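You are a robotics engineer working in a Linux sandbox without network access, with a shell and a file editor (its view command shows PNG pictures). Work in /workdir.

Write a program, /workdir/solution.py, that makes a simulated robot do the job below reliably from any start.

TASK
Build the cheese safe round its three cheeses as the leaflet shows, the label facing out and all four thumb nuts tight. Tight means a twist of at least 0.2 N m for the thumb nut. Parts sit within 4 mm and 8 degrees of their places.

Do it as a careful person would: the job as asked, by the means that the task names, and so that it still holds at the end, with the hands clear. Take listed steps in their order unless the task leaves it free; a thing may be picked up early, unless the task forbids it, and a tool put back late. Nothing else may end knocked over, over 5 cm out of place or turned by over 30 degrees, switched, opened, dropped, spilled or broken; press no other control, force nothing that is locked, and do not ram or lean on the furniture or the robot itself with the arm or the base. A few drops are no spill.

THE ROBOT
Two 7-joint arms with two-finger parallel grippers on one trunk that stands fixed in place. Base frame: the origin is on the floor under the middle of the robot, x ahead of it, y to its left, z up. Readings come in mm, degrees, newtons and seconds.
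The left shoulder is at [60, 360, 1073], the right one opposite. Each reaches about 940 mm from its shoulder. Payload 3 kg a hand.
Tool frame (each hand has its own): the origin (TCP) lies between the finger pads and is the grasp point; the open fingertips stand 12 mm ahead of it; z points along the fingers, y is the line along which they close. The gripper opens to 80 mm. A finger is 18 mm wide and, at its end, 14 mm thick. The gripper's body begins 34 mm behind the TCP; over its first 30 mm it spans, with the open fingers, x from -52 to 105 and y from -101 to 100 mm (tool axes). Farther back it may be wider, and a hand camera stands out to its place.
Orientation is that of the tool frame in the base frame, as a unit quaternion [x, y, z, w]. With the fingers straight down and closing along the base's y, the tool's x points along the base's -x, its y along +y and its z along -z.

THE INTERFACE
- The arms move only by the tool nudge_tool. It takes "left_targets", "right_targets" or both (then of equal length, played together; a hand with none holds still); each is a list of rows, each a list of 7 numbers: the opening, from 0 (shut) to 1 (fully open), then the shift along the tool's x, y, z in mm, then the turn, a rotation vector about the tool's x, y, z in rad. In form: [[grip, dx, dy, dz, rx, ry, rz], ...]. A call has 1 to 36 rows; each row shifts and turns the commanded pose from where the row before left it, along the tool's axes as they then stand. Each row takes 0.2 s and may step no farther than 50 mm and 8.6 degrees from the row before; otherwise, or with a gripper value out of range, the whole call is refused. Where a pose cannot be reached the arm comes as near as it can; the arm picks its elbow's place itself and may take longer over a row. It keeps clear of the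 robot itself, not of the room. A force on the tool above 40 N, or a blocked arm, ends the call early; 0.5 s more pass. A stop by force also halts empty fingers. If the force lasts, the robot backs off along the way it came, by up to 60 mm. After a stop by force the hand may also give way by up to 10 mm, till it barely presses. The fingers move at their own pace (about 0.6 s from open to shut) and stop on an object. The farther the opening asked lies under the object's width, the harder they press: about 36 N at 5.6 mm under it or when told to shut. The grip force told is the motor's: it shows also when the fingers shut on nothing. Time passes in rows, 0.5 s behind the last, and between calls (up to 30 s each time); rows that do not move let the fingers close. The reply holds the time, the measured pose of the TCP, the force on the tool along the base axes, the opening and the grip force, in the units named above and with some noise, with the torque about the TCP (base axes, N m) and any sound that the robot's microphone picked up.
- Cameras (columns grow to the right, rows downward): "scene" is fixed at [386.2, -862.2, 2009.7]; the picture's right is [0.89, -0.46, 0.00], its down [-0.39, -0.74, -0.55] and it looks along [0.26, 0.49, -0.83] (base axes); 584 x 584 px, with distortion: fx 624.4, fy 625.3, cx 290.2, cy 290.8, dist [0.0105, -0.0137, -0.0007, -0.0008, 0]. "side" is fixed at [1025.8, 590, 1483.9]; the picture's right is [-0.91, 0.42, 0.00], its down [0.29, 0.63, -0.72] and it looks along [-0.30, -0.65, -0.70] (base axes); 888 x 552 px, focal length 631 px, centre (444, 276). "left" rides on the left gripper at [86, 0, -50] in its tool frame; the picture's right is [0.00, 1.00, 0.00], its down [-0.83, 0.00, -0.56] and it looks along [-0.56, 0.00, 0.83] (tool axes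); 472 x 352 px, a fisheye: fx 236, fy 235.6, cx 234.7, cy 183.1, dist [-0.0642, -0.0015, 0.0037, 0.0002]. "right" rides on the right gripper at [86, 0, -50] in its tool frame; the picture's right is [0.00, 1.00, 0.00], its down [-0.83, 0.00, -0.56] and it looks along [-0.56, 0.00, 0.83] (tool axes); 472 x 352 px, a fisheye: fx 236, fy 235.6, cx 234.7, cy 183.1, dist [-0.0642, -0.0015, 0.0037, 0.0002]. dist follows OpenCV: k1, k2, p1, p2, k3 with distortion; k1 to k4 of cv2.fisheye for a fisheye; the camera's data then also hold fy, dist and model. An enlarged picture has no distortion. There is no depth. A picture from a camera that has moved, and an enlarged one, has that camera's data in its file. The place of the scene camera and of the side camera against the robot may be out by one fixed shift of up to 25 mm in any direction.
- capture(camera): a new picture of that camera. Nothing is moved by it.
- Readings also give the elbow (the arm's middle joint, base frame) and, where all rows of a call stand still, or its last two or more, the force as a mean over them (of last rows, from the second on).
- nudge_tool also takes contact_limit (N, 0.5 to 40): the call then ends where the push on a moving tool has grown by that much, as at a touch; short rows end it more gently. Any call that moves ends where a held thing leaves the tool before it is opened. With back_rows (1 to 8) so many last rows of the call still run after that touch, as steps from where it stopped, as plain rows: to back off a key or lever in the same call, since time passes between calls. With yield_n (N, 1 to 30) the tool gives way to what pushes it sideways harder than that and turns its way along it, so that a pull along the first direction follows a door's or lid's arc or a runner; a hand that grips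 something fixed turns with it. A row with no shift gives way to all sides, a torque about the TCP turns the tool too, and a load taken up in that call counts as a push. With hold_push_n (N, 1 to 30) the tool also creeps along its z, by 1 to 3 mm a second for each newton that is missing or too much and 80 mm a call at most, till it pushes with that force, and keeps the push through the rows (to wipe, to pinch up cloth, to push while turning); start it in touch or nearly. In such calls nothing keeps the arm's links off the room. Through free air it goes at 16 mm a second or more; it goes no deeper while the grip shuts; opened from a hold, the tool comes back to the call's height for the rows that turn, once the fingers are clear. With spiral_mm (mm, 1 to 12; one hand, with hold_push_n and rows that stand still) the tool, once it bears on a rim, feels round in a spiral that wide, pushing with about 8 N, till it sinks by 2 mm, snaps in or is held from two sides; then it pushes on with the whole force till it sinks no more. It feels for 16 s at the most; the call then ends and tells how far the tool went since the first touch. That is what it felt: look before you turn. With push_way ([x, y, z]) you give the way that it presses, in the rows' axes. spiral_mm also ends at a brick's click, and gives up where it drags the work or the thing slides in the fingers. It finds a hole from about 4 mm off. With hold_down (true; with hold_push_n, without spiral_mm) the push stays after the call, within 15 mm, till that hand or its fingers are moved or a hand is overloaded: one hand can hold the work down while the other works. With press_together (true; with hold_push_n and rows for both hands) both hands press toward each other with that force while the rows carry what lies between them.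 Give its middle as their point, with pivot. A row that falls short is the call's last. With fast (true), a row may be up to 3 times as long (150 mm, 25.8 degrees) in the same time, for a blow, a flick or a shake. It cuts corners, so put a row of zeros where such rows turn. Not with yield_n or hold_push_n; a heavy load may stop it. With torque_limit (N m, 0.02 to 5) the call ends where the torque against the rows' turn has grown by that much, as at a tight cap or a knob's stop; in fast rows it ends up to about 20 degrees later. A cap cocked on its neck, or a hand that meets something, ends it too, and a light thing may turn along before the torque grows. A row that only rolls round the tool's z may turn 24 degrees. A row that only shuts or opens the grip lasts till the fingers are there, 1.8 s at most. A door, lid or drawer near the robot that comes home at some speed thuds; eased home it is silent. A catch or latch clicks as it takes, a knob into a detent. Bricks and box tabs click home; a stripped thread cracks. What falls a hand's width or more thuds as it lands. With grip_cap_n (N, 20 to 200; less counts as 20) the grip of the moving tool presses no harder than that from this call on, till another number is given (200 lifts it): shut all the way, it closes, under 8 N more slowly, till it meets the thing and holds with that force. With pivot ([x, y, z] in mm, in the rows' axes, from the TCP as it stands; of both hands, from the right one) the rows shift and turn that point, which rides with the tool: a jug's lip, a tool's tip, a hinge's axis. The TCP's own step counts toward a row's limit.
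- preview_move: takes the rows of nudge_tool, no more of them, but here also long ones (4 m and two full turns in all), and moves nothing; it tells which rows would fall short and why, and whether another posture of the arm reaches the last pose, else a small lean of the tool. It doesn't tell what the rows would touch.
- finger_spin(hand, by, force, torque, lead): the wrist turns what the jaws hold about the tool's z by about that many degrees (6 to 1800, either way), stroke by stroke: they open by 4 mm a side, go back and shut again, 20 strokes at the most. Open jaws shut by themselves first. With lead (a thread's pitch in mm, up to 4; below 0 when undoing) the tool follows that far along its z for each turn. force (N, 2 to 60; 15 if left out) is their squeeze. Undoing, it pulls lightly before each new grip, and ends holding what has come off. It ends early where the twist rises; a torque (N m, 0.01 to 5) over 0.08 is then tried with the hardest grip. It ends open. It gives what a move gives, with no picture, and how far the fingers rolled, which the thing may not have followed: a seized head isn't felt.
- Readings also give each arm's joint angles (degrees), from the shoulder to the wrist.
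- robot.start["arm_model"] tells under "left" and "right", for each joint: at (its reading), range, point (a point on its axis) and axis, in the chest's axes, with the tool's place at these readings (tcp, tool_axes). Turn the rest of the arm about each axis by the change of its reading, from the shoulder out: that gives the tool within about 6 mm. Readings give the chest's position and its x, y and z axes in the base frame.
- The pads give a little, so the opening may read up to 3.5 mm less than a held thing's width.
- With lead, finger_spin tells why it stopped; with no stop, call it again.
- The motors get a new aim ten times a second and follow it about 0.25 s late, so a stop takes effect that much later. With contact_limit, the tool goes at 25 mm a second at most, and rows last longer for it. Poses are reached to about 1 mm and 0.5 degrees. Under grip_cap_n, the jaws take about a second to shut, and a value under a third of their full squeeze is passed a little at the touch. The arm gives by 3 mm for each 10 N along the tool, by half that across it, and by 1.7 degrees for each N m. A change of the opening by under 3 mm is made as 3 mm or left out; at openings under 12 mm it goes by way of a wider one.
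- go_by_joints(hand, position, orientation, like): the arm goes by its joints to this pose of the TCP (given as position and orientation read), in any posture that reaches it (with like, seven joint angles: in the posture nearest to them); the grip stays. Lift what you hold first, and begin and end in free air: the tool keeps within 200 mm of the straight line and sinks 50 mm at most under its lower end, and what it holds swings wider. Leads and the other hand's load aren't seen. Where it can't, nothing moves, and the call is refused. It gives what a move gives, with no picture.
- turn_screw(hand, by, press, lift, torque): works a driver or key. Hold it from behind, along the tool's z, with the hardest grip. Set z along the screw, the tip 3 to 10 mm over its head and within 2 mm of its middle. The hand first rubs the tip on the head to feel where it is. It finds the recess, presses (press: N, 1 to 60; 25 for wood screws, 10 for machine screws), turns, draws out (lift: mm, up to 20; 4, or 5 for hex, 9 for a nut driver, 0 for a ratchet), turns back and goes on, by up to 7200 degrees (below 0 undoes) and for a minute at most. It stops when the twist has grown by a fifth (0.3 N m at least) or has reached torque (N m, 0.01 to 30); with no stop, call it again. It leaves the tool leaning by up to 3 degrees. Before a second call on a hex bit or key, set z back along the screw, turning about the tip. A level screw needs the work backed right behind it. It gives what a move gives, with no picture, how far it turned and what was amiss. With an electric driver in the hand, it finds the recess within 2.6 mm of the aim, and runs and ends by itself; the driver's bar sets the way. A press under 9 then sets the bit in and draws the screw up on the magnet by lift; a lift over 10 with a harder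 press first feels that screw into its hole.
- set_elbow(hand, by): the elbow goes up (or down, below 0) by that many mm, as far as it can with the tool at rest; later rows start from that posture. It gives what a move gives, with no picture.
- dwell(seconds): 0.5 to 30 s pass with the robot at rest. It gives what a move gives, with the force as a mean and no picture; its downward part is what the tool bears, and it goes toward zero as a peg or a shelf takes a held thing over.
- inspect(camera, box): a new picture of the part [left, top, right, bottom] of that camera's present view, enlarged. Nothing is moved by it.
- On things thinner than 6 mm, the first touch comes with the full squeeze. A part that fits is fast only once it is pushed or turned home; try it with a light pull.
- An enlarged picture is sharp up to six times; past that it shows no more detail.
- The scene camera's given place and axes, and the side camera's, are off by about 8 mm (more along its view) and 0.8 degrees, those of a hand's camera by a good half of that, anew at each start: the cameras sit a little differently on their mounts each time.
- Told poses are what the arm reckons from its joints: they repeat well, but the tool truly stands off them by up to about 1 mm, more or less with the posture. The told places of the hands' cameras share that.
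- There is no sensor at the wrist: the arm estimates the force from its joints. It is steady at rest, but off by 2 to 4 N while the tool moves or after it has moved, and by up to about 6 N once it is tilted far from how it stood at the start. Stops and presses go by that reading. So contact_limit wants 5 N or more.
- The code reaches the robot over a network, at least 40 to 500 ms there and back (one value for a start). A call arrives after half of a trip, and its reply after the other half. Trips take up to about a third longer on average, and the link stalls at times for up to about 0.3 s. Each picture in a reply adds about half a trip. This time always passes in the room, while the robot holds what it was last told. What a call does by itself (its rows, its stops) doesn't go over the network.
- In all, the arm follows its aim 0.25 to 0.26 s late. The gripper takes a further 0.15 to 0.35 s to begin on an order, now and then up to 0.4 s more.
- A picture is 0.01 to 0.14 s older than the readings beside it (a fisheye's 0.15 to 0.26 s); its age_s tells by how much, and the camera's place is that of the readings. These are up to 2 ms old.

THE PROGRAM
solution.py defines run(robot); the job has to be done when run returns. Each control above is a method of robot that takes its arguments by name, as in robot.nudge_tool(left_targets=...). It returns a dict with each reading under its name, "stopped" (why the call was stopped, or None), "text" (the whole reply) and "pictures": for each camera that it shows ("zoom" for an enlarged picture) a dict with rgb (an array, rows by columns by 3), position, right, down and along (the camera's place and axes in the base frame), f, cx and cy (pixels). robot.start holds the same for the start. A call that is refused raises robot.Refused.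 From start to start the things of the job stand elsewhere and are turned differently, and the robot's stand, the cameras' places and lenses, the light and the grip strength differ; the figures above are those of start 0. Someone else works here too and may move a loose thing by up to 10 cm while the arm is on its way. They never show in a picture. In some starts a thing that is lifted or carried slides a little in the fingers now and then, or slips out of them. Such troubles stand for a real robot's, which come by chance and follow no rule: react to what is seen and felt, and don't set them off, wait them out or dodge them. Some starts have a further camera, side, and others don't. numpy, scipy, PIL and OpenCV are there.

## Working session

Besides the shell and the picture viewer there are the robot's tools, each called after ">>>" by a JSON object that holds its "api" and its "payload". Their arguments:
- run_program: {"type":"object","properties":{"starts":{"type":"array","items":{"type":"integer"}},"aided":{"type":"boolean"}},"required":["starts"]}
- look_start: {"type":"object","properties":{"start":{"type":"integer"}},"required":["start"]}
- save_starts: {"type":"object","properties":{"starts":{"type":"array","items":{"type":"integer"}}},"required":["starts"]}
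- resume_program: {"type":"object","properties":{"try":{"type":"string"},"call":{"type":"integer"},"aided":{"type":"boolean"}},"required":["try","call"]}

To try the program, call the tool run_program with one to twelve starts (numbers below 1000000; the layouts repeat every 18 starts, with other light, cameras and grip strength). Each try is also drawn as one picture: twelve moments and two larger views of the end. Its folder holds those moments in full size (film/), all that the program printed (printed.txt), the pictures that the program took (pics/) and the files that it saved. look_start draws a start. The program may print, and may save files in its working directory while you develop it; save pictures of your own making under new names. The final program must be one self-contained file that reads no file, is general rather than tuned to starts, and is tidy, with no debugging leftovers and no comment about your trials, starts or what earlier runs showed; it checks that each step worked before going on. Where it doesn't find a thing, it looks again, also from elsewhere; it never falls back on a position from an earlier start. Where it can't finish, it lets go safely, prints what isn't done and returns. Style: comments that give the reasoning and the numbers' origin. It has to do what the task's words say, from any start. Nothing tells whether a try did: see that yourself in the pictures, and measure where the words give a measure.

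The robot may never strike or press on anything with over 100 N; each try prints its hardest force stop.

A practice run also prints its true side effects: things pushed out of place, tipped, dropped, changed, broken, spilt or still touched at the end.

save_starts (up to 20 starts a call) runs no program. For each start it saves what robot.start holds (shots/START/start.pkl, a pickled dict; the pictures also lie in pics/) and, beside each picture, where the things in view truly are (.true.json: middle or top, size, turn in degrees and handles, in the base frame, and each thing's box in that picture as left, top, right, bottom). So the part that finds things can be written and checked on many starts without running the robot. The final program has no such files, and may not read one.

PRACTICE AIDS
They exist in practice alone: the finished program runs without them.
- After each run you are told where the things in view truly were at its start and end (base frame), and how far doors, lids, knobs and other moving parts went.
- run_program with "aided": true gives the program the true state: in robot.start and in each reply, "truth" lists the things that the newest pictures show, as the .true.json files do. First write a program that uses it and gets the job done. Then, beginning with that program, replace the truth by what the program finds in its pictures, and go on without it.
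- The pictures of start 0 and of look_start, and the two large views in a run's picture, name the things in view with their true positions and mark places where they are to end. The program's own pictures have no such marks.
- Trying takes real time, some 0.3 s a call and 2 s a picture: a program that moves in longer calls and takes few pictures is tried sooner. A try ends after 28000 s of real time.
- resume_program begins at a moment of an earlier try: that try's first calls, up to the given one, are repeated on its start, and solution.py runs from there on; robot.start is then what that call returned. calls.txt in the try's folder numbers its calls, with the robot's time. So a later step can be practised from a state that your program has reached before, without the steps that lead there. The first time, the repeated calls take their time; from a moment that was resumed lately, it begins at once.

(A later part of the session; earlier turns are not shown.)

```bash
cd /workdir; dev/lg 023_start73 0 2 220 | grep -v ' play ' | head -60; cat dev/finder.py | sed -n 1,140p
```

```text
[0 0] ===== 0 look round
[20 19] fit rack sup 0.83 d [-9.49 0.6 -0.9 0.02 0.06 1.39] at [ 644.86 -476.57 739.1 69.22 0.06]
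[20 19] fit slate sup 0.75 d [-0.04 2.09 -0.26 -0.03 -0.05 -2.09] at [ 619.92 -171.2 739.74 92.29 0.05]
[20 19] fit goat cheese sup 0.83 d [ 0.56 0.25 -0.78 -0.01 0.01 -0. ] at [ 620.56 -171.75 747.22 -0. 0.02]
[20 19] fit ashed cheese sup 0.67 d [ 0.19 -0.46 -0.17 0. 0.03 -0. ] at [ 624.19 -246.46 747.83 -0. 0.03]
[20 19] fit washed cheese sup 0.86 d [-1.19 0.92 -0.49 -0.01 -0.02 0. ] at [616.81 -97.08 747.51 0. 0.02]
[20 19] fit post sup 0.67 d [-0.65 2.11 -0.06 0.03 -0.14 -1.44] at [694.27 359.81 739.94 168.56 0.14]
[20 19] fit post sup 0.64 d [ 0.54 2.89 -0.19 0.02 -0.07 2.5 ] at [681.23 173.03 739.81 122.5 0.07]
[20 19] fit post sup 0.71 d [-3.57 1.27 -0.62 0.01 0.02 0.13] at [614.63 105.73 739.38 -79.87 0.02]
[20 19] fit post sup 0.17 d [-3.38 1.59 -0.09 -0. 0.01 9.31] at [731.59 99.38 739.91 -80.69 0.01]
[20 19] fit post sup 0.68 d [ 1.5 -7.61 -0.25 -0.03 0.01 0.6 ] at [630.26 243.21 739.75 -39.4 0.03]
[20 19] fit nut sup 0.79 d [-0.88 -0.43 -0.58 0. -0. -0. ] at [645.12 -0.43 739.42 -0. 0. ]
[20 19] fit nut sup 0.57 d [-1.02 -0.35 -0.28 -0. -0. -0. ] at [588.98 47.65 739.72 -0. 0. ]
[20 19] fit nut sup 0.61 d [-1.52 -1.2 -0.47 -0. -0.01 -0. ] at [594.48 -27.2 739.53 -0. 0.01]
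[20 19] fit nut sup 0.59 d [ 0.51 1.26 -0.09 -0. 0. 0. ] at [656.51 45.26 739.91 0. 0. ]
[20 19] fit labelled panel sup 0.53 d [-2. 0.24 -0.07 -0.14 0.05 -0.24] at [809.8 169.11 747.93 160.34 0.15]
[20 19] fit long panel sup 0.51 d [ 3.29 4.61 -0.37 0.03 0.01 -0.06] at [857.64 312.78 747.93 160.28 0.13]
[20 19] fit long panel sup 0.14 d [-1.44 1.67 -0.15 0.01 0.01 1.45] at [758.12 20.14 747.39 161.79 0.14]
[20 19] ===== 1 clear the roof out of the way
[22 34] fit roof sup 0.00 d [0. 0. 0. 0. 0. 0.] at [798.11 -55.45 743.99 -89.96 0. ]
[22 34] fit roof sup 0.00 d [0. 0. 0. 0. 0. 0.] at [798.11 -55.45 743.99 -89.96 0. ]
[22 34] PRINT Starting the step again: the roof isn't where it was.
[29 45] make_out wide roof sup 0.50 middle [798.93 -55.32 771.26] yaw 90 tilt 0 up [0. 0. 1.]
[35 58] make_out close roof sup 0.40 middle [806.25 -64.71 922.91] yaw 90 tilt 0 up [0. 0. 1.]
[35 58] make_out wide roof sup 0.21 middle [710.97 -55.46 900.93] yaw 86 tilt 0 up [-0. 0. 1.]
[35 58] make_out wide roof sup 0.25 middle [784.23 37.83 917.16] yaw 90 tilt 0 up [ 0. -0. 1.]
[35 58] make_out wide roof sup 0.21 middle [ 824.66 -227.44 900.95] yaw 103 tilt 0 up [ 0. -0. 1.]
[48 90] make_out wide roof sup 0.88 middle [ 851.24 -362.2 754.96] yaw 103 tilt 0 up [0. 0. 1.]
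[54 104] make_out close roof sup 0.90 middle [ 851.99 -361.65 754.33] yaw 103 tilt 0 up [-0. -0. 1.]
[56 111] fit roof sup 0.96 d [ 0.02 0.06 -1.13 -0.01 -0.07 -0.23] at [ 852.06 -361.68 736.2 -77.34 0.07]
[63 125] hold roof sup 0.90 d(tool) [-0.96 -0.16 0.42 -0.13 0.33 0.06] at [-0.58 -0.1 28.32 -0.13 0.31 0.06]
[68 130] fit roof sup 0.54 d [-1.57 1.42 -0.4 -0. -0.03 -0.17] at [ 681.57 -691.42 739.6 179.83 0.03]


# ----------------------------------------------------------------------------
# Finding parts whose places are not known
# ----------------------------------------------------------------------------

# Tone and its spread for each material, measured against the table's tone in
# the same camera, which cancels that camera's colour cast and brightness.
COLOURS = {
    "table": ((0.0, 0.0, 0.0), (0.07, 0.07, 0.9)),
    "wood": ((0.35, -0.19, -0.03), (0.07, 0.1, 0.4)),
    "pale wood": ((0.27, -0.07, 0.36), (0.08, 0.09, 0.4)),
    "cream": ((0.14, 0.11, 0.47), (0.08, 0.08, 0.35)),
    "blue": ((-0.15, 0.31, 0.0), (0.13, 0.15, 0.5)),
    "brass": ((0.32, -0.85, 0.0), (0.2, 0.4, 0.9)),
    "white": ((0.12, 0.19, 0.62), (0.09, 0.1, 0.3)),
    "grey": ((0.11, 0.21, -0.05), (0.07, 0.08, 0.3)),
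    "orange": ((0.45, -0.36, 0.26), (0.09, 0.11, 0.3)),
    "dark": ((0.11, 0.24, -0.6), (0.08, 0.1, 0.35)),
}


def tone(rgb):
    """Red against green, blue against green, and green, as logarithms."""
    red, green, blue = np.moveaxis(np.log(rgb + 4), -1, 0)
    return np.stack([red - green, blue - green, green], -1)


def learn_table_tone(view):
    """The table's tone is the commonest one where the table lies in the picture."""
    seen = apply(inverse(view.eye()), lattice((*TABLE_AREA[0], TABLE), (*TABLE_AREA[1], TABLE), 12))
    tones = tone(view.colours(to_pixels(view.lens, seen[view.shows(seen)])[None])[0])
    alike = np.linalg.norm(tones[:, None, :2] - tones[None, ::10, :2], axis=2) < 0.04
    view.camera.table_tone = np.median(tones[alike[:, alike.sum(0).argmax()]], 0)


def likeness(view, rgb, colour):
    middle, width = COLOURS[colour]
    # In a bright picture the colour's red may lie beyond what the sensor can show.
    red, blue, green = view.camera.table_tone + middle
    expected = tone(np.minimum(np.exp(green + np.array([red, 0, blue])) - 4, 245))
    return np.exp(-0.5 * (((tone(rgb) - expected) / width) ** 2).sum(-1))


class Overhead:
    """All views laid onto one level plane. What lies in that plane agrees
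    between them; what lies above or below it smears."""

    def __init__(self, views, height, low, high, pitch, colour):
        xs, ys = np.arange(low[0], high[0], pitch), np.arange(low[1], high[1], pitch)
        self.grid = np.stack(np.meshgrid(xs, ys, height, indexing="ij"), -1)[:, :, 0]
        size = self.grid.shape[:2]
        total, self.colour, self.edges = np.full(size, 1e-9), np.zeros(size), np.zeros((8, *size))
        for view in views:
            seen = apply(inverse(view.eye()), self.grid.reshape(-1, 3))
            pixels = to_pixels(view.lens, seen).reshape(*size, 2)
            distance = np.linalg.norm(seen, axis=1).reshape(size)
            # Near and steep views count most.
            weight = view.usable(pixels) * (seen[:, 2].reshape(size) > 5) * (view.eye()[2, 3] - height) / distance ** 4
            weight *= view.lens["f"] * 1e6
            if weight.max() <= 0:
                continue
            rgb = view.colours(pixels)
            shades = cv2.GaussianBlur(np.log(rgb + 15), (0, 0), 0.7)
            by_x, by_y = np.gradient(shades, axis=(0, 1))
            for k, angle in enumerate(np.arange(8) * np.pi / 8):
                across = np.linalg.norm(by_x * np.cos(angle) + by_y * np.sin(angle), axis=2)
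                along = np.linalg.norm(by_y * np.cos(angle) - by_x * np.sin(angle), axis=2)
                strength = np.maximum(across - along, 0)
                self.edges[k] += weight * cv2.dilate(strength / (strength + 0.06), np.ones((2, 2)))
            self.colour += weight * np.sqrt(likeness(view, rgb, colour))
            total += weight
        self.colour, self.edges = (self.colour / total) ** 2, self.edges / total


def top_face(shape, attitude):
    """Height, inner points, rim points and rim headings of the face that a part shows from above."""
    height = shape.top + attitude[2, 3] if tilt_of(attitude) < 1 else apply(attitude, shape.hull)[:, 2].max()
    if shape.is_round:
        headings = np.arange(24) * np.pi / 12
        rim = shape.high[0] * np.column_stack([np.cos(headings), np.sin(headings)])
        return height, np.vstack([0.7 * rim, 0.35 * rim[::2]]), rim, headings
    points, directions = shape.seen_from(1000 * attitude[2, :3])
    points, directions = apply(attitude, points), directions @ attitude[:3, :3].T
    inner = apply(attitude, skin_of(grown(shape.boxes, -2.0), spacing=4.0))
    inner = inner[np.abs(inner[:, 2] + 2 - height) < 0.5, :2]
    inner = inner[np.linalg.norm(inner, axis=1) >= shape.bore]
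    level = np.flatnonzero((np.abs(points[:, 2] - height) < 0.5) & (np.abs(directions[:, 2]) < 0.1))
    level = level[::1 + len(level) // 120]
    headings = np.arctan2(directions[level, 1], directions[level, 0]) + np.pi / 2
    return height, inner[np.linspace(0, len(inner) - 1, 41).astype(int)], points[level, :2], headings


def candidates(views, shape, low, high, count, attitude=np.eye(4)):
    """Likely poses within an area, with their scores, best first: the part's colour inside
    its top face, edges along that face's rim, and other colours round it and in its bore."""
    height, inner, rim, headings = top_face(shape, attitude)
    half = np.abs(rim).max(0)
    radius, pitch = np.linalg.norm(half), 3.0 if half.min() > 30 else 2.0
    ring = along_edges(rectangle(*(half + 7), 0), half.sum() / 8)[0][:, :2]
    border = int((radius + 12) / pitch) + 1
    plane = Overhead(views, TABLE + height, np.subtract(low, border * pitch), np.add(high, border * pitch),
                     pitch, shape.colour)
    width = plane.colour.shape[1]
    colour, edges = plane.colour.ravel(), plane.edges.reshape(8, -1)
    core = 2 * int(half.min() / pitch) + 1
    cells = np.argwhere(cv2.blur(plane.colour, (core, core))[border:-border, border:-border] > 0.15) + border
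    cells = cells @ (width, 1)
    yaws = [0.0] if shape.is_round else np.arange(0, shape.period, min(np.degrees(2 * pitch / radius), 10))
    hollow = 1 - colour[cells] if shape.bore else 1.0

    def at(points, yaw, among):
        return among[:, None] + np.rint(points @ turn("z", yaw)[:2, :2].T / pitch).astype(int) @ (width, 1)

    scores = np.zeros((len(yaws), len(cells)))
    for row, yaw in zip(scores, yaws):
        filled = hollow * colour[at(inner, yaw, cells)].mean(1) * (1 - 0.8 * colour[at(ring, yaw, cells)].mean(1))
        best = np.argsort(-filled)[:1500]
        bins = np.rint((headings + np.radians(yaw)) * 8 / np.pi).astype(int) % 8
        row[best] = filled[best] * edges[bins, at(rim, yaw, cells[best])].mean(1) ** 2
    found, places = [], plane.grid.reshape(-1, 3)[cells, :2]
    while len(found) < count and scores.size and scores.max() > 0.003:
        row, column = np.unravel_index(scores.argmax(), scores.shape)
        pose = placed(*places[column], TABLE, yaws[row])
        found.append((pose @ attitude, scores[row, column]))
        scores[:, (np.abs((places - places[column]) @ pose[:2, :2]) < 0.8 * half + 8).all(1)] = 0
    return found


class Stencil:
    """Scores poses of a panel by its colour alone: that has to show along the middle of its frame,
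    and neither on the gauze nor outside. This finds it from farther off than its edges do."""

    def __init__(self, shape, views):
        rings = [along_edges(rectangle(shape.high[0] - x, PANEL_HEIGHT / 2 - z, 0), 16)[0]
                 for x, z in ((10, 7), (27, 21), (-7, -7))]
        self.points = np.vstack(rings)[:, [0, 2, 1]] + shape.middle
        self.weights = np.concatenate([np.full(len(ring), weight / len(ring))
                                       for ring, weight in zip(rings, (1, -0.5, -0.5))])
        self.maps = {view: cv2.GaussianBlur(np.sqrt(likeness(view, view.rgb, shape.colour)), (0, 0), 1.5)
```

```bash
cd /workdir; cat dev/wrapdev.py | head -150; cat dev/load.py
```

```text
import os as _os
np.set_printoptions(suppress=True,precision=2,linewidth=200)
_REC=None
def _e(a,b): return to_step(inverse(a)@b)*[1,1,1,57.3,57.3,57.3]
def _p(P): return np.r_[P[:3,3],yaw_of(P),tilt_of(P)]
def _overlay(view,parts,others):
    im=view.rgb.clip(0,255).astype('u1').copy()
    for t in traces_of([view],parts,others,0.6):
        good=t.weight*(np.abs(t.linearise()[0])<np.maximum(.5*t.scale,.7))>.3
        for q,g in zip(t.pixels,good): cv2.circle(im,(int(q[0]*16),int(q[1]*16)),9,(0,255,255) if g else (255,0,255),-1,cv2.LINE_AA,4)
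    return im
_fit0=fit
def fit(views,freedoms,others=(),*a,**k):
    before={p:p.pose for p in freedoms}
    r=_fit0(views,freedoms,others,*a,**k)
    if _REC and not _QUIET and 'widths' not in k and not (len(views)==1 and a==() and k.get('reach')==0):
        for p in freedoms: _REC.note('  fit',p.kind,p.hand or '','sup %.2f'%r[p],'d',_e(before[p],p.pose),'at',to_step(inverse(before[p]@inverse(before[p]))@p.pose@turn('x',180))*[1,1,1,57.3,57.3,57.3] if p.hand else _p(p.pose))
        if views and _REC.n>_SURVEYED[0]:
            ims=[cv2.resize(_overlay(v,list(freedoms),list(dict.fromkeys([*others,*freedoms]))),(472,472)) for v in views]
            _os.makedirs('ov',exist_ok=True); cv2.imwrite(f'ov/{_REC.n:04d}_{list(freedoms)[0].kind.split()[0]}.jpg',np.hstack(ims)[...,::-1],[1,88])
    return r
_SURVEYED=[0]; _QUIET=[]
_mo0=make_out
def make_out(guess,views,others,cargo):
    _QUIET.append(1)
    try: part,sup=_mo0(guess,views,others,cargo)
    finally: _QUIET.pop()
    close=views[0].lens.get('model')!='fisheye' if views else False
    if _REC:
        _REC.note('  make_out','close' if close else 'wide',part.kind,'sup %.2f'%sup,'middle',part.middle,'yaw %.0f tilt %.0f'%(yaw_of(part.pose),tilt_of(part.pose)),'up',part.pose[2,:3])
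        if close:
            ims=[cv2.resize(_overlay(v,[part],others),(472,472)) for v in views]
            _os.makedirs('ov',exist_ok=True); cv2.imwrite(f'ov/{_REC.n:04d}_found_{part.kind.split()[0]}.jpg',np.hstack(ims)[...,::-1],[1,88])
    return part,sup
_held0=fit_held
def fit_held(view,part,sigma,others):
    p0=part.pose; r=_held0(view,part,sigma,others)
    if _REC:
        _REC.note('  hold',part.kind,'sup %.2f'%r,'d(tool)',_e(np.eye(4),part.pose@inverse(p0)),'at',_e(np.eye(4),part.pose@turn('x',180)))
        _os.makedirs('ov',exist_ok=True); cv2.imwrite(f'ov/{_REC.n:04d}_hold_{part.kind.split()[0]}.jpg',cv2.resize(_overlay(view,[part],others),(472,472))[...,::-1],[1,88])
    return r
_mp0,_ms0,_ls0=EndFace.measured_pose,EndFace.moved_since,label_side
_ei0=EndFace.__init__
def _ei(s,view,panel): _ei0(s,view,panel); s.dev=view,panel
def _mp(s):
    r=_mp0(s); view,panel=s.dev
    _REC.note('  endface foot',s.foot(),None if r is None else _e(np.eye(4),r@inverse(s.pose)),'at',None if r is None else _e(np.eye(4),r@inverse(panel.pose@inverse(s.pose)@inverse(rail_grip(panel,np.sign(r[0,0])).pose))))
    return r
def _ms(s,e):
    r=_ms0(s,e); _REC.note('  moved %.2f'%r); return r
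EndFace.__init__,EndFace.measured_pose,EndFace.moved_since=_ei,_mp,_ms
def label_side(view,panel):
    r=_ls0(view,panel); pose=view.seen_pose(panel); side=np.sign(inverse(pose)[1,3])
    red=lambda xs: view.colours(to_pixels(view.lens,apply(pose,[(x,3*side,RAIL+z) for x in xs for z in(4,7,10)]))[None])[0,:,0].mean()
    _REC.note('  label',r,'seen side',side,'ratio %.2f'%(red(range(-24,25,3))/red((-46,-42,-38,38,42,46)))); return r
_play0=Rig.play
_CAP=[2700]
def _play(s,rows,**o):
    if s.robot.clock>_CAP[0]: _CAP[0]=1e9; raise Failure('dev time cap')
    r=_play0(s,rows,**o)
    _REC.note('play',*[f'{a.name[0]}{len(q)} {a.stance(a.pose)} w{a.width} g{s.robot.last.get(a.name+"_grip_force")} F{a.force} M{np.array(s.robot.last[a.name+"_moment"])}' for a,q in rows.items()],o or '',s.robot.last.get('heard') or '')
    return r
Rig.play=_play
class _Pk(_pickle.Pickler):
    def persistent_id(s,o):
        if isinstance(o,Recorder): return 'robot'
        if isinstance(o,Shape):
            for k,v in SHAPES.items():
                if v is o: return 'shape:'+k
            for k,v in TOPPLED.items():
                if v is o: return 'topld:'+k
        if isinstance(o,type) and globals().get(o.__name__) is o: return 'class:'+o.__name__
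class _Up(_pickle.Unpickler):
    def persistent_load(s,i):
        return _REC if i=='robot' else SHAPES[i[6:]] if i[:6]=='shape:' else TOPPLED[i[6:]] if i[:6]=='topld:' else globals()[i[6:]]
def run(robot):
    global _REC
    robot=_REC=Recorder(robot); first=0
    if RESUME:
        import io,base64
        first,n0,blob=RESUME; b=_Up(io.BytesIO(base64.b64decode(blob))).load(); robot.n=n0
        if 'left_position' in robot.start:
            for a in b.arms: a.read(robot.start)
    else: b=Builder(robot)
    steps=b.steps(); import re
    S=int((re.findall(r'start(\d+)$',_os.getcwd())or[-1])[0]); skip=globals().get('SKIPS',{}).get(S,SKIP if not ONLY or S in ONLY else [])
    try:
        for i,(name,step) in enumerate(steps):
            if i<first or name in skip: continue
            if i>=STOP: break
            with open(f'ck{i:02d}.pkl','wb') as f: _Pk(f).dump(b); _pickle.dump(robot.n,f)
            robot.note('=====',i,name); t=robot.clock
            _SURVEYED[0]=10**9 if i==0 else 0
            b.carry_out(step)
            print(i,name,'%.0f'%(robot.clock-t),end='; ')
        with open(f'ck{i if i>=STOP else i+1:02d}.pkl','wb') as f: _Pk(f).dump(b); _pickle.dump(robot.n,f)
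        if EXTRA: EXTRA(b,S)
        if STOP>50: b.stand_down(); print('DONE %.0f'%robot.clock)
    except Exception as e:
        robot.note('EXC',_traceback.format_exc()); print('\nFAILED',name,repr(e))
        b.stand_down()
_print0=print
def print(*a,**k):
    _print0(*a,**k)
    if _REC and 'end' not in k and 'file' not in k: _REC.note('PRINT',*a)
# offline loader: exec all sources + devtools, and load checkpoints
import sys,pickle,io
D='/workdir/dev/'
for f in 'geo shapes vision finder arms routes bench builder devtools'.split(): exec(compile(open(D+f+'.py').read(),D+f+'.py','exec'))
class _Up(pickle.Unpickler):
    def persistent_load(s,i):
        return None if i=='robot' else TOPPLED[i[6:]] if i[:6]=='topld:' else SHAPES.get(i[6:],SHAPES['nut']) if i[:6]=='shape:' else globals()[i[6:]]
def ck(run,i): return _Up(open(f'/workdir/runs/{run}/ck{i:02d}.pkl','rb')).load()
def P_(P): return np.r_[P[:3,3],yaw_of(P),tilt_of(P)]
```

```bash
cd /workdir; sed -n 140,420p dev/finder.py
```

```text
        self.maps = {view: cv2.GaussianBlur(np.sqrt(likeness(view, view.rgb, shape.colour)), (0, 0), 1.5)
                     * view.usable(np.indices(view.rgb.shape[1::-1]).T) for view in views}

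    def shades(self, points):
        """For each view, how much of the colour it shows at the points."""
        shades = []
        for view, image in self.maps.items():
            pixels = np.rint(to_pixels(view.lens, apply(inverse(view.eye()), points.reshape(-1, 3)))).astype(int)
            shades.append(image[tuple(pixels[:, ::-1].clip(0, np.array(image.shape) - 1).T)])
        return np.reshape(shades, (-1, *points.shape[:-1]))

    def refined(self, pose):
        """Climb to the best pose nearby, by ever smaller random steps (mm and degrees). Returns it and its score."""
        middle, random = frame(self.points.mean(0)), np.random.default_rng(0)
        for size in (7, 6, 5, 4, 3, 2.5, 2, 1.5, 1, 1):
            steps = np.vstack([np.zeros(6), random.normal(size=(300, 6)) * spread(*[size] * 6)])
            turns = Rotation.from_rotvec(steps[:, 3:]).as_matrix()
            points = apply(pose @ middle, (self.points - middle[:3, 3]) @ turns.swapaxes(1, 2) + steps[:, None, :3])
            scores = np.sort(self.shades(points) @ self.weights, 0)[-3:].mean(0)    # of the three best views
            pose = pose @ middle @ from_step(steps[np.argsort(scores)[-8:]].mean(0)) @ inverse(middle)
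        return pose, scores.max()


def panel_places(shape, views, area, others):
    """Likely poses of a panel at any lean, with their scores. The room over the area is cut into cubes of 6 mm,
    each as solid as three views agree on the panel's colour there, and the stencil is tried all over it."""
    stencil, pitch, border = Stencil(shape, views), 6, 20
    low = np.r_[np.subtract(area[0], border * pitch), TABLE - 2 * pitch]
    size = np.r_[np.subtract(area[1], area[0]) // pitch + 2 * border, 42].astype(int)
    cubes = low + pitch * np.moveaxis(np.indices(size), 0, -1)
    solid = np.sort(stencil.shades(cubes), 0)[-3:].mean(0) ** 2
    for other in others:
        solid[tuple(np.rint((apply(other.pose, other.shape.skin) - low) / pitch).astype(int).clip(0, size - 1).T)] = 0
    solid, cubes, strides = solid.ravel(), cubes.reshape(-1, 3), (size[1] * size[2], size[2], 1)
    feet = np.arange(solid.size).reshape(size)[border:-border, border:-border, 2:9:2].ravel()     # up to 36 mm high
    found, places = [], []
    for lean, yaw in product(range(0, 91, 15), range(0, 360, 10)):
        attitude = shape.resting(turn("z", yaw) @ turn("x", lean))
        offsets = np.rint(apply(attitude, stencil.points) / pitch).astype(int) @ strides
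        some = feet[np.argpartition(-solid[feet[:, None] + offsets[stencil.weights > 0][::3]].sum(1), 100)[:100]]
        scores = solid[some[:, None] + offsets] @ stencil.weights
        found += [(frame(cubes[some[i]]) @ attitude, scores[i]) for i in np.argsort(-scores)[:5]]
    for pose, _ in sorted(found, key=lambda pair: -pair[1]):
        if len(places) < 6 and all(np.linalg.norm(apply(pose - other, shape.middle)) > 25 for other in places):
            places.append(pose)
    return [stencil.refined(pose) for pose in places]


def nearest_turn(pose, yaw, period):
    """The same placing of a part that repeats every `period` degrees, turned as near to `yaw` as it can be."""
    return pose @ turn("z", period * round(wrap(yaw - yaw_of(pose)) / period))


def sighting(view, part):
    """The edges of a board in the view of a camera that may sit far off its told place."""
    best, best_support = None, 0.72
    # A camera that sits higher or lower sees the board smaller or larger.
    for lift in (0, -6, 6, -12, 12, -18, 18):
        for pose, _ in candidates([view], part.shape, part.place[:2] - 50, part.place[:2] + 50, 1, shift(z=lift)):
            seen = Part(part.kind, nearest_turn(pose, yaw_of(part.pose), 180))
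            found = fit([view], {seen: UNBOUND}, reach=6, widths=FROM_AFAR)[seen]
            if found > best_support:
                best, best_support = traces_of([view], [seen], [], 0.6)[0], found
                best.part = part
        if best_support > 0.86:
            break
    return best


def calibrate(traces):
    """Find how the cameras sit on the hands from sightings of the base and the
    roof. Returns the sightings that agree with each other."""
    traces = list(traces)
    while traces:
        priors = {t.part: (t.part.pose, STANDING) for t in traces}
        for window in (300, 30, 3):
            for trace in traces:
                trace.window = window
            solve(traces, priors, calibrate=True)
        worst = max(traces, key=lambda t: np.linalg.norm(t.view.error[:3, 3]))
        if np.linalg.norm(worst.view.error[:3, 3]) < 1.0:    # the arm itself errs by up to 1 mm
            break
        traces.remove(worst)
    return traces


def best_views(part, views, count=3):
    """The views that show the part largest."""
    def size(view):
        seen = apply(view.seen_pose(part), part.shape.skin[::5])
        return (view.shows(seen) * view.lens["f"] ** 0.5 / np.linalg.norm(seen, axis=1) ** 2).sum()
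    return sorted(views, key=size)[-count:]


def overlaps(part, others):
    """Does it take up room that others have? The box round a turned body has empty corners, 0.3 radii deep; the
    lie of a part that has toppled or is propped up is known to about 4 mm. The base is solid only under its recess."""
    shape = part.shape
    depth = 1 + 0.3 * shape.high[0] if shape.is_round else 4.0 if tilt_of(part.pose) > 3 else 2.5
    spared = 6 if isinstance(shape, FlatPanel) else 0   # points where it leans on something
    for other in others:
        for points, inset in (other.shape.skin, 0), (other.shape.core, 3):
            solid = points[points[:, 2] < FLOOR - 2] if other.kind == "base" else points
            distances = box_distances(apply(inverse(part.pose) @ other.pose, solid), shape.bulk)
            if other.kind != "stand" and (distances < inset - depth).sum() > spared:
                return True
    return False


def ground_at(place, others):
    """The height of the highest flat thing at a place."""
    heights = [TABLE]
    for other in others:
        spot = apply(inverse(other.pose), place)[:2]
        heights += [other.place[2] + (STAND_FLOOR if other.kind == "stand" else high[2])
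                    for low, high in other.shape.boxes if ((low[:2] < spot) & (spot < high[:2])).all()]
    return max(heights)


def ways_to_rest(guess, others):
    """Poses in which a part may rest about there, level or propped up by something, each with its freedom.
    A loose fit finds edges more easily, so it comes with a margin by which it has to be better."""
    shape, yaw, ground = guess.shape, yaw_of(guess.pose), ground_at(guess.middle, others)
    if isinstance(shape, FlatPanel):    # its lean is roughly known
        poses = [guess.pose, raised(guess.pose, TABLE - apply(guess.pose, shape.hull)[:, 2].min())]
        if tilt_of(guess.pose) < 15:
            poses.append(placed(*guess.middle[:2], TABLE, yaw))
        if tilt_of(guess.pose) > 60 and guess.kind == "short panel":    # it is easily mistaken by a quarter turn
            poses.append(guess.pose @ frame(shape.middle) @ turn("y", 90) @ frame(-shape.middle))
        return [(pose, LEANING, 0) for pose in poses]
    if shape.is_round:
        level = [np.eye(4)] + [turn("x", 180)] * (guess.kind != "washed cheese")    # which looks alike either way up
        propped = [np.eye(4)] + [turn("z", heading) @ turn("x", 100) for heading in range(0, 360, 30)]
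    else:
        quarters = 4 if shape.bore else 1       # a post's grooves are easily mistaken
        level = [turn("z", 90 * quarter) @ turn("x", 90 * guess.has_fallen) for quarter in range(quarters)]
        propped = [turn(axis, degrees) @ lie for lie in level[:2] for axis in "xy" for degrees in (-20, -8, 8, 20)]
    # Over the base, a part may also have dropped into its seat or be caught on the rods.
    seats = TABLE + np.array([FLOOR, EAVES, ROD_TOP - 6, ROD_TOP]) if max(ground, guess.place[2]) > TABLE + 15 else []
    if guess.kind in PANELS:    # it can't stand on anything high
        ground, seats = min(ground, TABLE + DECK), []
    return [(placed(*guess.middle[:2], height, yaw) @ shape.resting(attitude), sigma, margin)
            for attitudes, heights, sigma, margin in ((level, {TABLE, ground, *seats}, STANDING, 0),
                                                      (propped, {TABLE, ground}, PROPPED, 0.08))
            for attitude, height in product(attitudes, heights)]


def make_out(guess, views, others, cargo):
    """Fit a part in each way in which it may rest. Returns the best fit and its
    support. The cargo is what is built on the part and hides some of it."""
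    shape, fits = guess.shape, []
    reach = 4 if isinstance(shape, FlatPanel) else 8 if shape.is_round else 14
    for pose, sigma, margin in ways_to_rest(guess, others):
        part = Part(guess.kind, pose, shape=shape)
        hiding = others + [Part(each.kind, pose @ each.seat) for each in cargo]
        support = fit(views, {part: sigma}, hiding, reach, FROM_AFAR)[part]
        if apply(part.pose, shape.hull)[:, 2].min() > TABLE - 6 and not overlaps(part, others):
            fits.append((part, support - margin))
    return max(fits, key=lambda found: found[1], default=(guess, 0.0))


def likely_places(part, views, area, others, cargo):
    """Where a missing part may be, standing or toppled, likeliest first."""
    kind = part.kind
    ways = [(SHAPES[kind], np.eye(4))]
    if kind == "post":
        ways.append((TOPPLED[kind], TOPPLED[kind].resting(turn("x", 90))))
    heights = {0, 16, 16 * min(round((part.place[2] - TABLE) / 16), 10)}    # no higher than the rods
    found = [(Part(kind, pose, shape=shape), score) for (shape, attitude), height in product(ways, heights)
             for pose, score in candidates(views, shape, *area, 7, raised(attitude, height))]
    if kind in PANELS:          # these come first; other things score up to about 0.3
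        found += [(Part(kind, pose, shape=TOPPLED[kind]), 1 + score)
                  for pose, score in panel_places(SHAPES[kind], views, area, others) if score > 0.3]
    if not part.has_fallen:     # right below, in its slot or seat, it hardly stands out
        found.append((Part(kind, placed(*part.place, yaw_of(part.pose))), 0.2))
    tried = [other for other in others if other.kind == kind]
    for guess, _ in sorted(found, key=lambda pair: -pair[1])[:24]:
        if not any(np.linalg.norm((guess.middle - other.middle)[:2]) < 10 and guess.shape is other.shape
                   for other in tried):
            tried.append(guess)
            guess, support = make_out(guess, best_views(guess, views), others, cargo)
            if support > 0.4:
                yield guess


def bluntness(views, panel):
    """A panel's two lower corners are cut off by 3 mm: right in them, the colour isn't that of the wood farther in."""
    changes = []
    for view, end in product(views, (-1, 1)):
        pose = view.seen_pose(panel)
        face = 3 * np.sign(inverse(pose)[1, 3])
        pair = apply(pose, [(end * (panel.shape.high[0] - inward), face, inward) for inward in (0.8, 4)])
        if view.shows(pair).all():
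            corner, wood = np.log(view.colours(to_pixels(view.lens, pair)[None])[0] + 15)
            changes.append(np.linalg.norm(corner - wood))
    return np.mean(changes or [0.5])


def oriented(found, last, views):
    """The outline doesn't tell a part's front, so it counts as having turned as little as can be since its
    last pose. A panel that lies has its foot at the blunter corners, a post at the end nearer to where that was."""
    if found.shape is SHAPES[found.kind] or found.kind in PANELS and tilt_of(found.pose) < 60:
        return nearest_turn(found.pose, yaw_of(last), found.shape.period)
    ends = found.pose, found.pose @ shift(z=found.shape.high[2]) @ turn("y", 180)
    if found.kind in PANELS:
        return max(ends, key=lambda end: bluntness(views, Part(found.kind, end)))
    return min(ends, key=lambda end: gap(end, last)[0])
```

```bash
cd /workdir; cat dev/devtools.py; cat dev/pics.py; for r in runs/02[0-3]_start*; do ls $r/record.pkl 2>/dev/null; done | wc -l; ls runs/*/record.pkl | wc -l; ls shots | head -30
```

```text
import pickle, json, glob, time
np.set_printoptions(suppress=True,precision=2,linewidth=160)
def load_view(path,cams):
    p,r=pickle.load(open(path,'rb'))
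    h='left' if np.linalg.norm(p['position']-r['left_position'])<110 else 'right'
    return View(p,cams[h],frame(r[h+'_position'],Rotation.from_quat(r[h+'_orientation']).as_matrix()),r[h+'_gripper_width'])
KIND={'cheese safe base':'base','grooved post':'post','slatted rack':'rack','long gauze panel':'long panel','short gauze panel':'short panel','labelled gauze panel':'labelled panel','cheese safe roof':'roof','thumb nut':'nut'}
def truth_parts(s):
    T={}
    for f in glob.glob(f'/workdir/shots/{s}/pics/*.true.json'):
        for t in json.load(open(f))['things']: T[(t['name'],tuple(t['centre']))]=t
    out=[]
    for t in T.values():
        k=KIND.get(t['name'],t['name']); P=placed(*t['centre'][:2],t['foot_top_z'][0],t['yaw'])
        if k=='labelled panel': P=P@shift(y=5.5)
        out.append(Part(k,P))
    return out
def overlay(view,parts,others=(),scale=1):
    im=cv2.resize(view.rgb.clip(0,255).astype('u1'),None,fx=scale,fy=scale,interpolation=cv2.INTER_CUBIC)
    for t in traces_of([view],parts,list(parts)+list(others),0.6):
        good=t.weight*(np.abs(t.linearise()[0])<np.maximum(.5*t.scale,.7))>.3
        for q,g in zip((t.pixels+.5)*scale-.5,good): cv2.circle(im,(int(q[0]*16),int(q[1]*16)),11,(0,255,255) if g else (255,0,255),-1,cv2.LINE_AA,4)
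    return im
def sheet(ims,out,cols=4):
    h=max(i.shape[0] for i in ims);w=max(i.shape[1] for i in ims);cols=min(cols,len(ims))
    W=np.zeros((h*((len(ims)+cols-1)//cols),w*cols,3),'u1')
    for k,i in enumerate(ims): W[k//cols*h:k//cols*h+i.shape[0],k%cols*w:k%cols*w+i.shape[1]]=i
    cv2.imwrite(out,W[...,::-1])
def load_record(d):
    out=[]
    with open(d+'/record.pkl','rb') as f:
        while True:
            try: n,kw,r=pickle.load(f)
            except Exception: break
            out.append((n,kw,r))
    return out
def decoded(r):
    r=dict(r); r['pictures']={c:{**{k:v for k,v in p.items() if k!='png'},'rgb':cv2.imdecode(p['png'],1)} for c,p in r['pictures'].items()}
    return r
def views_of(d,cams,only=None,off=0):
    V={}; last=None
    for i,(n,kw,r) in enumerate(load_record(d)):
        if isinstance(r,str): continue
        if 'left_position' in r: last=r
        if n in('capture','inspect') and (only is None or i+off in only):
            h=kw['camera']
            if h not in cams: continue
            p=list(decoded(r)['pictures'].values())[0]
            V[i+off]=View(p,cams[h],last[h+'_gripper_width'])
    return V
def errs(a,b): return to_step(inverse(a)@b)*[1,1,1,57.3,57.3,57.3]
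# pics.py RUN out cols scale i j k ...   (call numbers as in log.txt)
import sys; exec(open('/workdir/dev/load.py').read())
R=load_record('/workdir/runs/'+sys.argv[1]); ims=[]
for i in map(int,sys.argv[5:]):
    for c,p in decoded(R[i][2])['pictures'].items():
        im=cv2.resize(p['rgb'],None,fx=float(sys.argv[4]),fy=float(sys.argv[4]),interpolation=cv2.INTER_AREA); cv2.putText(im,str(i),(3,14),0,.5,(255,255,0),1); ims.append(im)
sheet(ims,sys.argv[2],int(sys.argv[3]))
14
70
0
1
10
11
12
13
14
15
16
17
2
3
4
5
6
7
8
9
```

```bash
cd /workdir; cat dev/arms.py; cat dev/fake.py | head -80
```

```text
# ----------------------------------------------------------------------------
# The arms
# ----------------------------------------------------------------------------

class Mishap(Exception):
    """Something did not go as planned; the step looks again and starts over."""


def tool_pose(x, y, z, yaw, tilt=0.0, lean=0.0):
    """Fingers down with the camera's side heading to `yaw`, then tilted about
    the tool's y and leaned about its x. These six numbers are a 'stance'."""
    return placed(x, y, z, yaw) @ turn("x", 180) @ turn("y", tilt) @ turn("x", lean)


class Arm:
    def __init__(self, name, start):
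        self.name, self.side = name, 1 if name == "left" else -1
        self.shoulder = np.array([60.0, 360.0 * self.side, 1073.0])
        # Out of the other arm's way, and 600 mm from the shoulder: at about 520 the upper arm stands upright,
        # where the first and third joints lose their hold on each other.
        self.rest = tool_pose(640, 470, 1020, 180) if name == "left" else tool_pose(630, -540, 1020, 180)
        self.held = self.grip = None
        self.bound_for, self.misses = self.rest, []     # its latest goal, and those after which something went wrong
        self.opening = 80.0         # as asked; `width` is as measured
        self.read(start)
        self.camera = Camera(name, start["pictures"][name], self.pose)

    def read(self, reply, rows=None):
        """`aim` is the commanded pose, from which the next rows count. The tool sticks and slips
        about it by 0.4 mm at random, so after rows that ran through, a reading corrects it only in part."""
        axes = Rotation.from_quat(reply[self.name + "_orientation"]).as_matrix()
        self.pose = frame(reply[self.name + "_position"], axes)
        self.width = reply[self.name + "_gripper_width"]
        self.squeeze = reply[self.name + "_grip_force"]
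        self.force = np.array(reply[self.name + "_contact_force"])
        self.moment = np.array(reply[self.name + "_moment"])
        self.joints = reply[self.name + "_joint angles"]
        if rows is None:
            self.aim = self.pose
        else:
            for row in rows:
                self.aim = self.aim @ from_step(np.array(row[1:]))
            self.aim = between(self.aim, self.pose, 0.6 if np.abs(self.force).max() < 4 else 0.0)

    @property
    def span(self):
        """How far apart the fingers are, or are about to be."""
        return self.grip.width if self.held else self.opening

    def pinches(self, grip):
        """Is something of the grip's width between the fingers? The pads give by up to 3.5 mm."""
        return grip.width - 4.5 < self.width < grip.width + 2.5 and self.squeeze > 2

    def easy_yaw(self, place):
        """The middle of the 310 degrees that the wrist can turn through there."""
        x, y = np.moveaxis(np.asarray(place)[..., :2] - self.shoulder[:2], -1, 0)
        return 180 + np.degrees(np.arctan2(y, x)) - 45 * self.side

    def twist(self, pose):
        return wrap(yaw_of(pose) - self.easy_yaw(pose[:3, 3]))

    def stance(self, pose):
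        _, pitch, roll = Rotation.from_matrix(pose[:3, :3]).as_euler("ZYX", degrees=True)
        return np.r_[pose[:3, 3], self.easy_yaw(pose[:3, 3]) + self.twist(pose), -pitch, wrap(roll - 180)]

    def spare_reach(self, places, fingers=-UP):
        """From the arm model: the wrist's middle lies 207 mm behind the TCP and
        88 mm aside, and stays within 719 mm of the shoulder."""
        wrist = places - 207 * fingers - self.shoulder
        return 719 - np.hypot((wrist * fingers).sum(-1), np.linalg.norm(np.cross(wrist, fingers), axis=-1) - 88)

    def reaches(self, pose, spare=8.0):
        return self.spare_reach(pose[:3, 3], pose[:3, 2]) >= spare and abs(self.twist(pose)) < 145

    def forearm(self, places, fingers):
        """Points within 50 mm of which the wrist and the forearm lie, as low as
        a stretched arm has them. The wrist's motor stands out sideways by 130 mm."""
        flange = places - 207 * fingers
        side = unit(np.cross(fingers, self.shoulder - flange))
        wrist = flange + 88 * np.cross(side, fingers)
        back = unit(self.shoulder - wrist)
        return np.array([wrist + along * back + aside * side for along in (0, 70) for aside in (-80, 0, 80)])

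    def bend(self, places, fingers):
        """By how many degrees the fingers stay steeper than the forearm, with the elbow upright; a turn to the side
        counts for a third. In line with the forearm, the wrist flips over. From the arm model: the upper arm is
        327 long, the forearm 393, and its axis dips 12 degrees more than its chord."""
        outward = unit((places - self.shoulder) * (1, 1, 0))
        ahead, aside = (fingers * outward).sum(-1), np.cross(fingers, outward)[..., 2]
        span = np.clip(719 - self.spare_reach(places, fingers), 300, 719)
        drop = self.shoulder[2] - places[..., 2] + 207 * fingers[..., 2] + 88 * ahead
        dip = np.arcsin(drop / span) + np.arccos((span ** 2 + 393 ** 2 - 327 ** 2) / (2 * 393 * span)) + np.radians(12)
        return np.degrees(-ahead * np.sin(dip) - fingers[..., 2] * np.cos(dip) + np.abs(aside) / 3)

    def want_of_bend(self, pose):
        return max(25 - self.bend(pose[:3, 3], pose[:3, 2]), 0)

    def misses_at(self, pose):
        return sum(distance < 25 and angle < 20 for distance, angle in (gap(pose, miss) for miss in self.misses))

    def is_at_ease(self, pose):
        """Neither nearly stretched nor near the upright."""
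        return self.reaches(pose, 15) and np.linalg.norm((pose[:3, 3] - self.shoulder)[:2]) > 575

    def within_reach(self, pose, spare=4.0):
        """The pose, drawn level towards the shoulder as far as need be."""
        inward = (self.shoulder - pose[:3, 3]) * (1, 1, 0)
        poses = (frame(share * inward) @ pose for share in np.arange(0, 0.6, 0.004))
        return next((p for p in poses if self.spare_reach(p[:3, 3], p[:3, 2]) >= spare), pose)

    def climb(self, pose, height):
        """Poses from this one up to a height, straight up as far as the arm is long enough."""
        rise = max(height - pose[2, 3], 0)
        return [pose] + [self.within_reach(shift(z=z) @ pose) for z in np.linspace(0, rise, int(rise / 44 + 1.99))[1:]]

    def route(self, poses, step, degrees=8.0):
        """Poses through the given ones, no more than a step apart. With a tilted hand, yaw and lean add up."""
        route, stance = [poses[0]], self.stance(poses[0])
        for pose in poses[1:]:
            way = self.stance(pose) - stance
            angle = np.hypot(abs(way[3]) + abs(way[5]), way[4])
            count = int(np.ceil(max(np.linalg.norm(way[:3]) / step, angle / degrees, 1e-6)))
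            route += [tool_pose(*(stance + way * (i + 1) / count)) for i in range(count)]
            stance = stance + way
        return route

    def rows(self, poses, step, degrees=8.0):
        return self.rows_along(self.route([self.aim, *poses], step, degrees))

    def rows_along(self, route):
        return [[self.opening / 80, *map(float, to_step(inverse(a) @ b))] for a, b in zip(route, route[1:])]

    def still(self, count):
        return [[self.opening / 80] + [0.0] * 6] * count

    def roll(self, degrees, step=23.9):
        """Rows that only roll about the fingers, clockwise from above; they may be 24 degrees long."""
        count = max(1, int(np.ceil(abs(degrees) / step)))
        return [[self.opening / 80] + [0.0] * 5 + [float(np.radians(degrees / count))]] * count


class Rig:
    """Moves and pictures; keeps the arms' readings up to date."""

    def __init__(self, robot):
        self.robot = robot
        self.left, self.right = self.arms = Arm("left", robot.start), Arm("right", robot.start)
        self.has_knocked = False

    def play(self, rows, **options):
        """Play {arm: rows} together. Returns why they were stopped, if they were."""
        count = max(map(len, rows.values()))
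        for first in range(0, count, 36):
            now = {arm: (own + arm.still(count - len(own)))[first:first + 36] for arm, own in rows.items()}
            try:
                reply = self.robot.nudge_tool(**{arm.name + "_targets": own for arm, own in now.items()}, **options)
            except self.robot.Refused as refusal:
                raise Mishap(f"a move was refused ({refusal})") from refusal
            stopped = reply["stopped"] or next((key for key in reply if "out of reach" in key), None)
            for arm, own in now.items():
                arm.read(reply, None if stopped else own)
            if stopped:
                self.has_knocked |= "passed its limit" in stopped or "blocked" in stopped
                return stopped
        return None

    def move(self, routes, step=45.0, settle=0):
        """Move {arm: poses} through free air, a load at 150 mm/s at most, and rest for `settle` rows."""
        stopped = self.play({arm: arm.rows(poses, min(step, 30) if arm.held else step) + arm.still(settle)
                             for arm, poses in routes.items()})
        if stopped:
            raise Mishap(stopped)
        for arm, poses in routes.items():
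            if arm.held and not arm.pinches(arm.grip):
                raise Mishap(f"the {arm.held.kind} has left the fingers")
            distance, angle = gap(arm.pose, poses[-1])
            if distance > 6 or angle > 3:
                raise Mishap(f"the {arm.name} arm ended {distance:.0f} mm and {angle:.0f} degrees off its aim")

    def can_follow(self, arm, poses):
        route = arm.route([arm.aim, *poses], 45)
        route = [route[i] for i in np.linspace(0, len(route) - 1, min(len(route), 36)).astype(int)]
        reply = self.robot.preview_move(**{arm.name + "_targets": arm.rows_along(route)})
        return arm.name + " hand would fall short" not in reply

    def go_by_joints(self, arm, goals, posture):
        """To the first of these poses that the robot doesn't refuse."""
        for goal in goals:
            with suppress(self.robot.Refused):
                return arm.read(self.robot.go_by_joints(
                    hand=arm.name, position=goal[:3, 3].tolist(), like=posture,
                    orientation=Rotation.from_matrix(goal[:3, :3]).as_quat().tolist()))
        print(f"The {arm.name} arm keeps its posture.")

    def picture(self, arm):
        picture = self.robot.capture(camera=arm.name)["pictures"][arm.name]
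        return View(picture, arm.camera, arm.width)

    def enlarged(self, arm, points, margin=6.0):
        """An enlarged picture round these points and `margin` mm more, or None if they are out of view."""
        lens = arm.camera.lens
        seen = apply(inverse(arm.pose @ arm.camera.mount), points)
        seen = seen[seen[:, 2] > np.cos(np.radians(52)) * np.linalg.norm(seen, axis=1)]
        if not len(seen):
            return None
        pixels = to_pixels(lens, seen)
        border = margin * lens["f"] / np.linalg.norm(seen, axis=1)[:, None]
        low, high = (pixels - border).min(0), (pixels + border).max(0)
        # Six times is the most that shows more detail: a box of 472 / 6 pixels.
        half = np.maximum((high - low) / 2, 39)
        size = np.array([472, 352])
        box = np.r_[np.maximum((low + high) / 2 - half, 0), np.minimum((low + high) / 2 + half, size)]
        if (box[2:] - box[:2]).min() < 20:
            return None
        picture = self.robot.inspect(camera=arm.name, box=[int(b) for b in box])["pictures"]["zoom"]
        return View(picture, arm.camera, arm.width)
#!/usr/bin/env python3
"""Kinematic smoke test of solution.py (dev build): blank pictures, fits pretend to succeed."""
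import sys,os,pickle,copy,json,glob,time
import numpy as np
from scipy.spatial.transform import Rotation as R
S=int(sys.argv[1]); os.makedirs('/tmp/fake_start%d'%S,exist_ok=True); os.chdir('/tmp/fake_start%d'%S); S%=18
G={'__name__':'sol'}; 
import types; M=types.ModuleType('sol'); sys.modules['sol']=M; G=M.__dict__
exec(compile(open('/workdir/solution.py').read(),'solution.py','exec'),G)
exec(open('/workdir/dev/devtools.py').read(),G)
globals().update({k:v for k,v in G.items() if k not in('print','__name__')})
exec(open('/workdir/dev/ik.py').read())
class Fake:
    class Refused(Exception): pass
    def __init__(s):
        s.start=pickle.load(open(f'/workdir/shots/{S}/start.pkl','rb')); s.t=0
        s.P={h:frame(s.start[h+'_position'],R.from_quat(s.start[h+'_orientation']).as_matrix()) for h in('left','right')}
        s.mount={h:inverse(s.P[h])@told_pose(s.start['pictures'][h]) for h in s.P}
        s.w={h:80. for h in s.P}; s.g={h:0 for h in s.P}; s.n=0; s.pics=0
        s.ik={h:IK(s.start['arm_model'][h]) for h in s.P}; s.q={h:s.ik[h].solve(np.radians(s.start[h+'_joint angles']),s.P[h])[0] for h in s.P}
    def rep(s,**k):
        r=dict(clock=s.t,stopped=None,text='',pictures={},truth=[dict(name=n,centre=[740,-100,750],yaw=s.n*40,foot_top_z=[740,760]) for n in ('thumb nut','grooved post','goat cheese','ashed cheese','washed cheese','short gauze panel','labelled gauze panel')])
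        for h,P in s.P.items():
            r.update({h+'_position':list(P[:3,3]),h+'_orientation':list(R.from_matrix(P[:3,:3]).as_quat()),h+'_gripper_width':s.w[h],h+'_grip_force':s.g[h],h+'_contact_force':[0,0,0],h+'_moment':[0,0,.01*s.g[h]],h+'_joint angles':list(np.degrees(s.q[h]))})
        r.update(k); return r
    def nudge_tool(s,left_targets=None,right_targets=None,**o):
        for h,rows in(('left',left_targets),('right',right_targets)):
            if not rows: continue
            assert 1<=len(rows)<=36
            for r in rows:
                assert 0<=r[0]<=1 and np.linalg.norm(r[1:4])<=50 and np.degrees(np.linalg.norm(r[4:]))<=(24 if not any(r[1:6]) else 8.6),r
                s.P[h]=s.P[h]@from_step(np.array(r[1:]))
                if any(r[1:]):
                    s.q[h],e=s.ik[h].solve(s.q[h],s.P[h]); q=np.degrees(s.q[h]); JS.append((h,*q)); (h=='left' and B[0].left.held) and J6.setdefault(id(B[0].left.held),[]).append(q)
                    if (e>2e-3 or q[5]<6) and s.n!=WARN[0]: WARN[0]=s.n; print('  !! joints',h,'miss' if e>2e-3 else 'wrist',q.round().astype(int).tolist(),getattr(B[0],h).stance(s.P[h]).round().astype(int).tolist(),getattr(getattr(B[0],h).held,'kind',''))
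                if watch(h,s.P[h],r,o): s.w[h]=0; s.g[h]=0; return s.rep(stopped='the held thing left the tool')
            w=80*rows[-1][0]; s.w[h]=w; s.g[h]=0
            if WIDTH[h] is not None:
                if w<WIDTH[h]: s.w[h]=WIDTH[h]; s.g[h]=30
                elif 'nut' not in str(getattr(B[0],h).grip and getattr(B[0],h).grip.width==25 and 'nut'): WIDTH[h]=None
            a=getattr(B[0],h)
            if a.spare_reach(s.P[h][:3,3],s.P[h][:3,2])<0: print('  !! out of reach',h,a.stance(s.P[h]))
        s.t+=.2*len(left_targets or right_targets)+.8; s.n+=1
        return s.rep()
    def pic(s,h):
        p=dict(s.start['pictures'][h]); E=s.P[h]@s.mount[h]
        p.update(position=E[:3,3],right=E[:3,0],down=E[:3,1],along=E[:3,2]); s.t+=.5; s.pics+=1
        return p
    def capture(s,camera): return s.rep(pictures={camera:s.pic(camera)})
    def inspect(s,camera,box): return s.rep(pictures={'zoom':s.pic(camera)})
    def go_by_joints(s,hand,position,orientation,like): s.P[hand]=frame(position,R.from_quat(orientation).as_matrix()); s.q[hand]=s.ik[hand].solve(np.radians(like),s.P[hand],it=99)[0]; return s.rep()
    def preview_move(s,left_targets=None,right_targets=None):
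        h='left' if left_targets else 'right'; P,q=s.P[h],s.q[h]; rows=left_targets or right_targets; assert 1<=len(rows)<=36
        for r in rows:
            for k in range(3):
                q,e=s.ik[h].solve(q,P@from_step(np.array(r[1:])*(k+1)/3))
            P=P@from_step(np.array(r[1:]))
            if e>2e-3: print('  !! preview short',h); return {h+' hand would fall short':'x','pictures':{}}
        return {'pictures':{}}
    def dwell(s,seconds): s.t+=seconds; return s.rep()
    def finger_spin(s,hand,by,**k):
        s.P[hand]=s.P[hand]@shift(z=k.get('lead',0)*by/360); s.t+=30; return s.rep(**{'fingers rolled':100})
DROPS=[]; JS=[]; J6={}; WARN=[0]; STAT={}; RNG=np.random.default_rng(int(sys.argv[1])); A=dict(a.split('=') for a in sys.argv if '=' in a); FELL=set()
def fake_search(s,part):
    others=[p for p in s.in_room() if p is not part]; k=part.kind
    if part in FELL:
        FELL.discard(part)
        for i in range(500):
            shape=TOPPLED.get(k,SHAPES[k]); att=turn('x',RNG.choice([90,-90]) if k in TOPPLED else RNG.choice([180,90]) if k=='nut' else 103 if k=='ashed cheese' else RNG.choice([180,90]) if 'cheese' in k else 0)
            yaw=yaw_of(part.pose)+RNG.normal()*15 if k in PANELS else RNG.uniform(0,360)
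            off=(turn('z',yaw)@att)[:2,2]*62+RNG.normal(size=2)*(20+i) if k in PANELS else RNG.normal(size=2)*(40+i)
            g=Part(k,placed(*(part.middle[:2]+off),TABLE,yaw)@shape.resting(att),shape=shape)
            if g.middle[0]>590 and clearance(shift(0,0,3000),0,s.cloud([part]))>0 and nearest_box(apply(inverse(g.pose),s.cloud([part])),np.array([[g.shape.low,g.shape.high]]),9)>3: break
        part.pose,part.shape=g.pose,shape
    elif k=='base' or part.seat is not None: pass
    elif k in('roof','base','rack'): part.pose=placed(*part.place[:2],ground_at(part.middle,others),yaw_of(part.pose))
    elif k not in PANELS:
        t=tilt_of(part.pose); up=part.pose[:3,2]
        if t<(11 if k=='post' else 45): part.shape=SHAPES[k]; att=np.eye(4)
        else: att=turn('z',np.degrees(np.arctan2(up[1],up[0])))@turn('y',90 if t<112 or k=='post' else 180)
```

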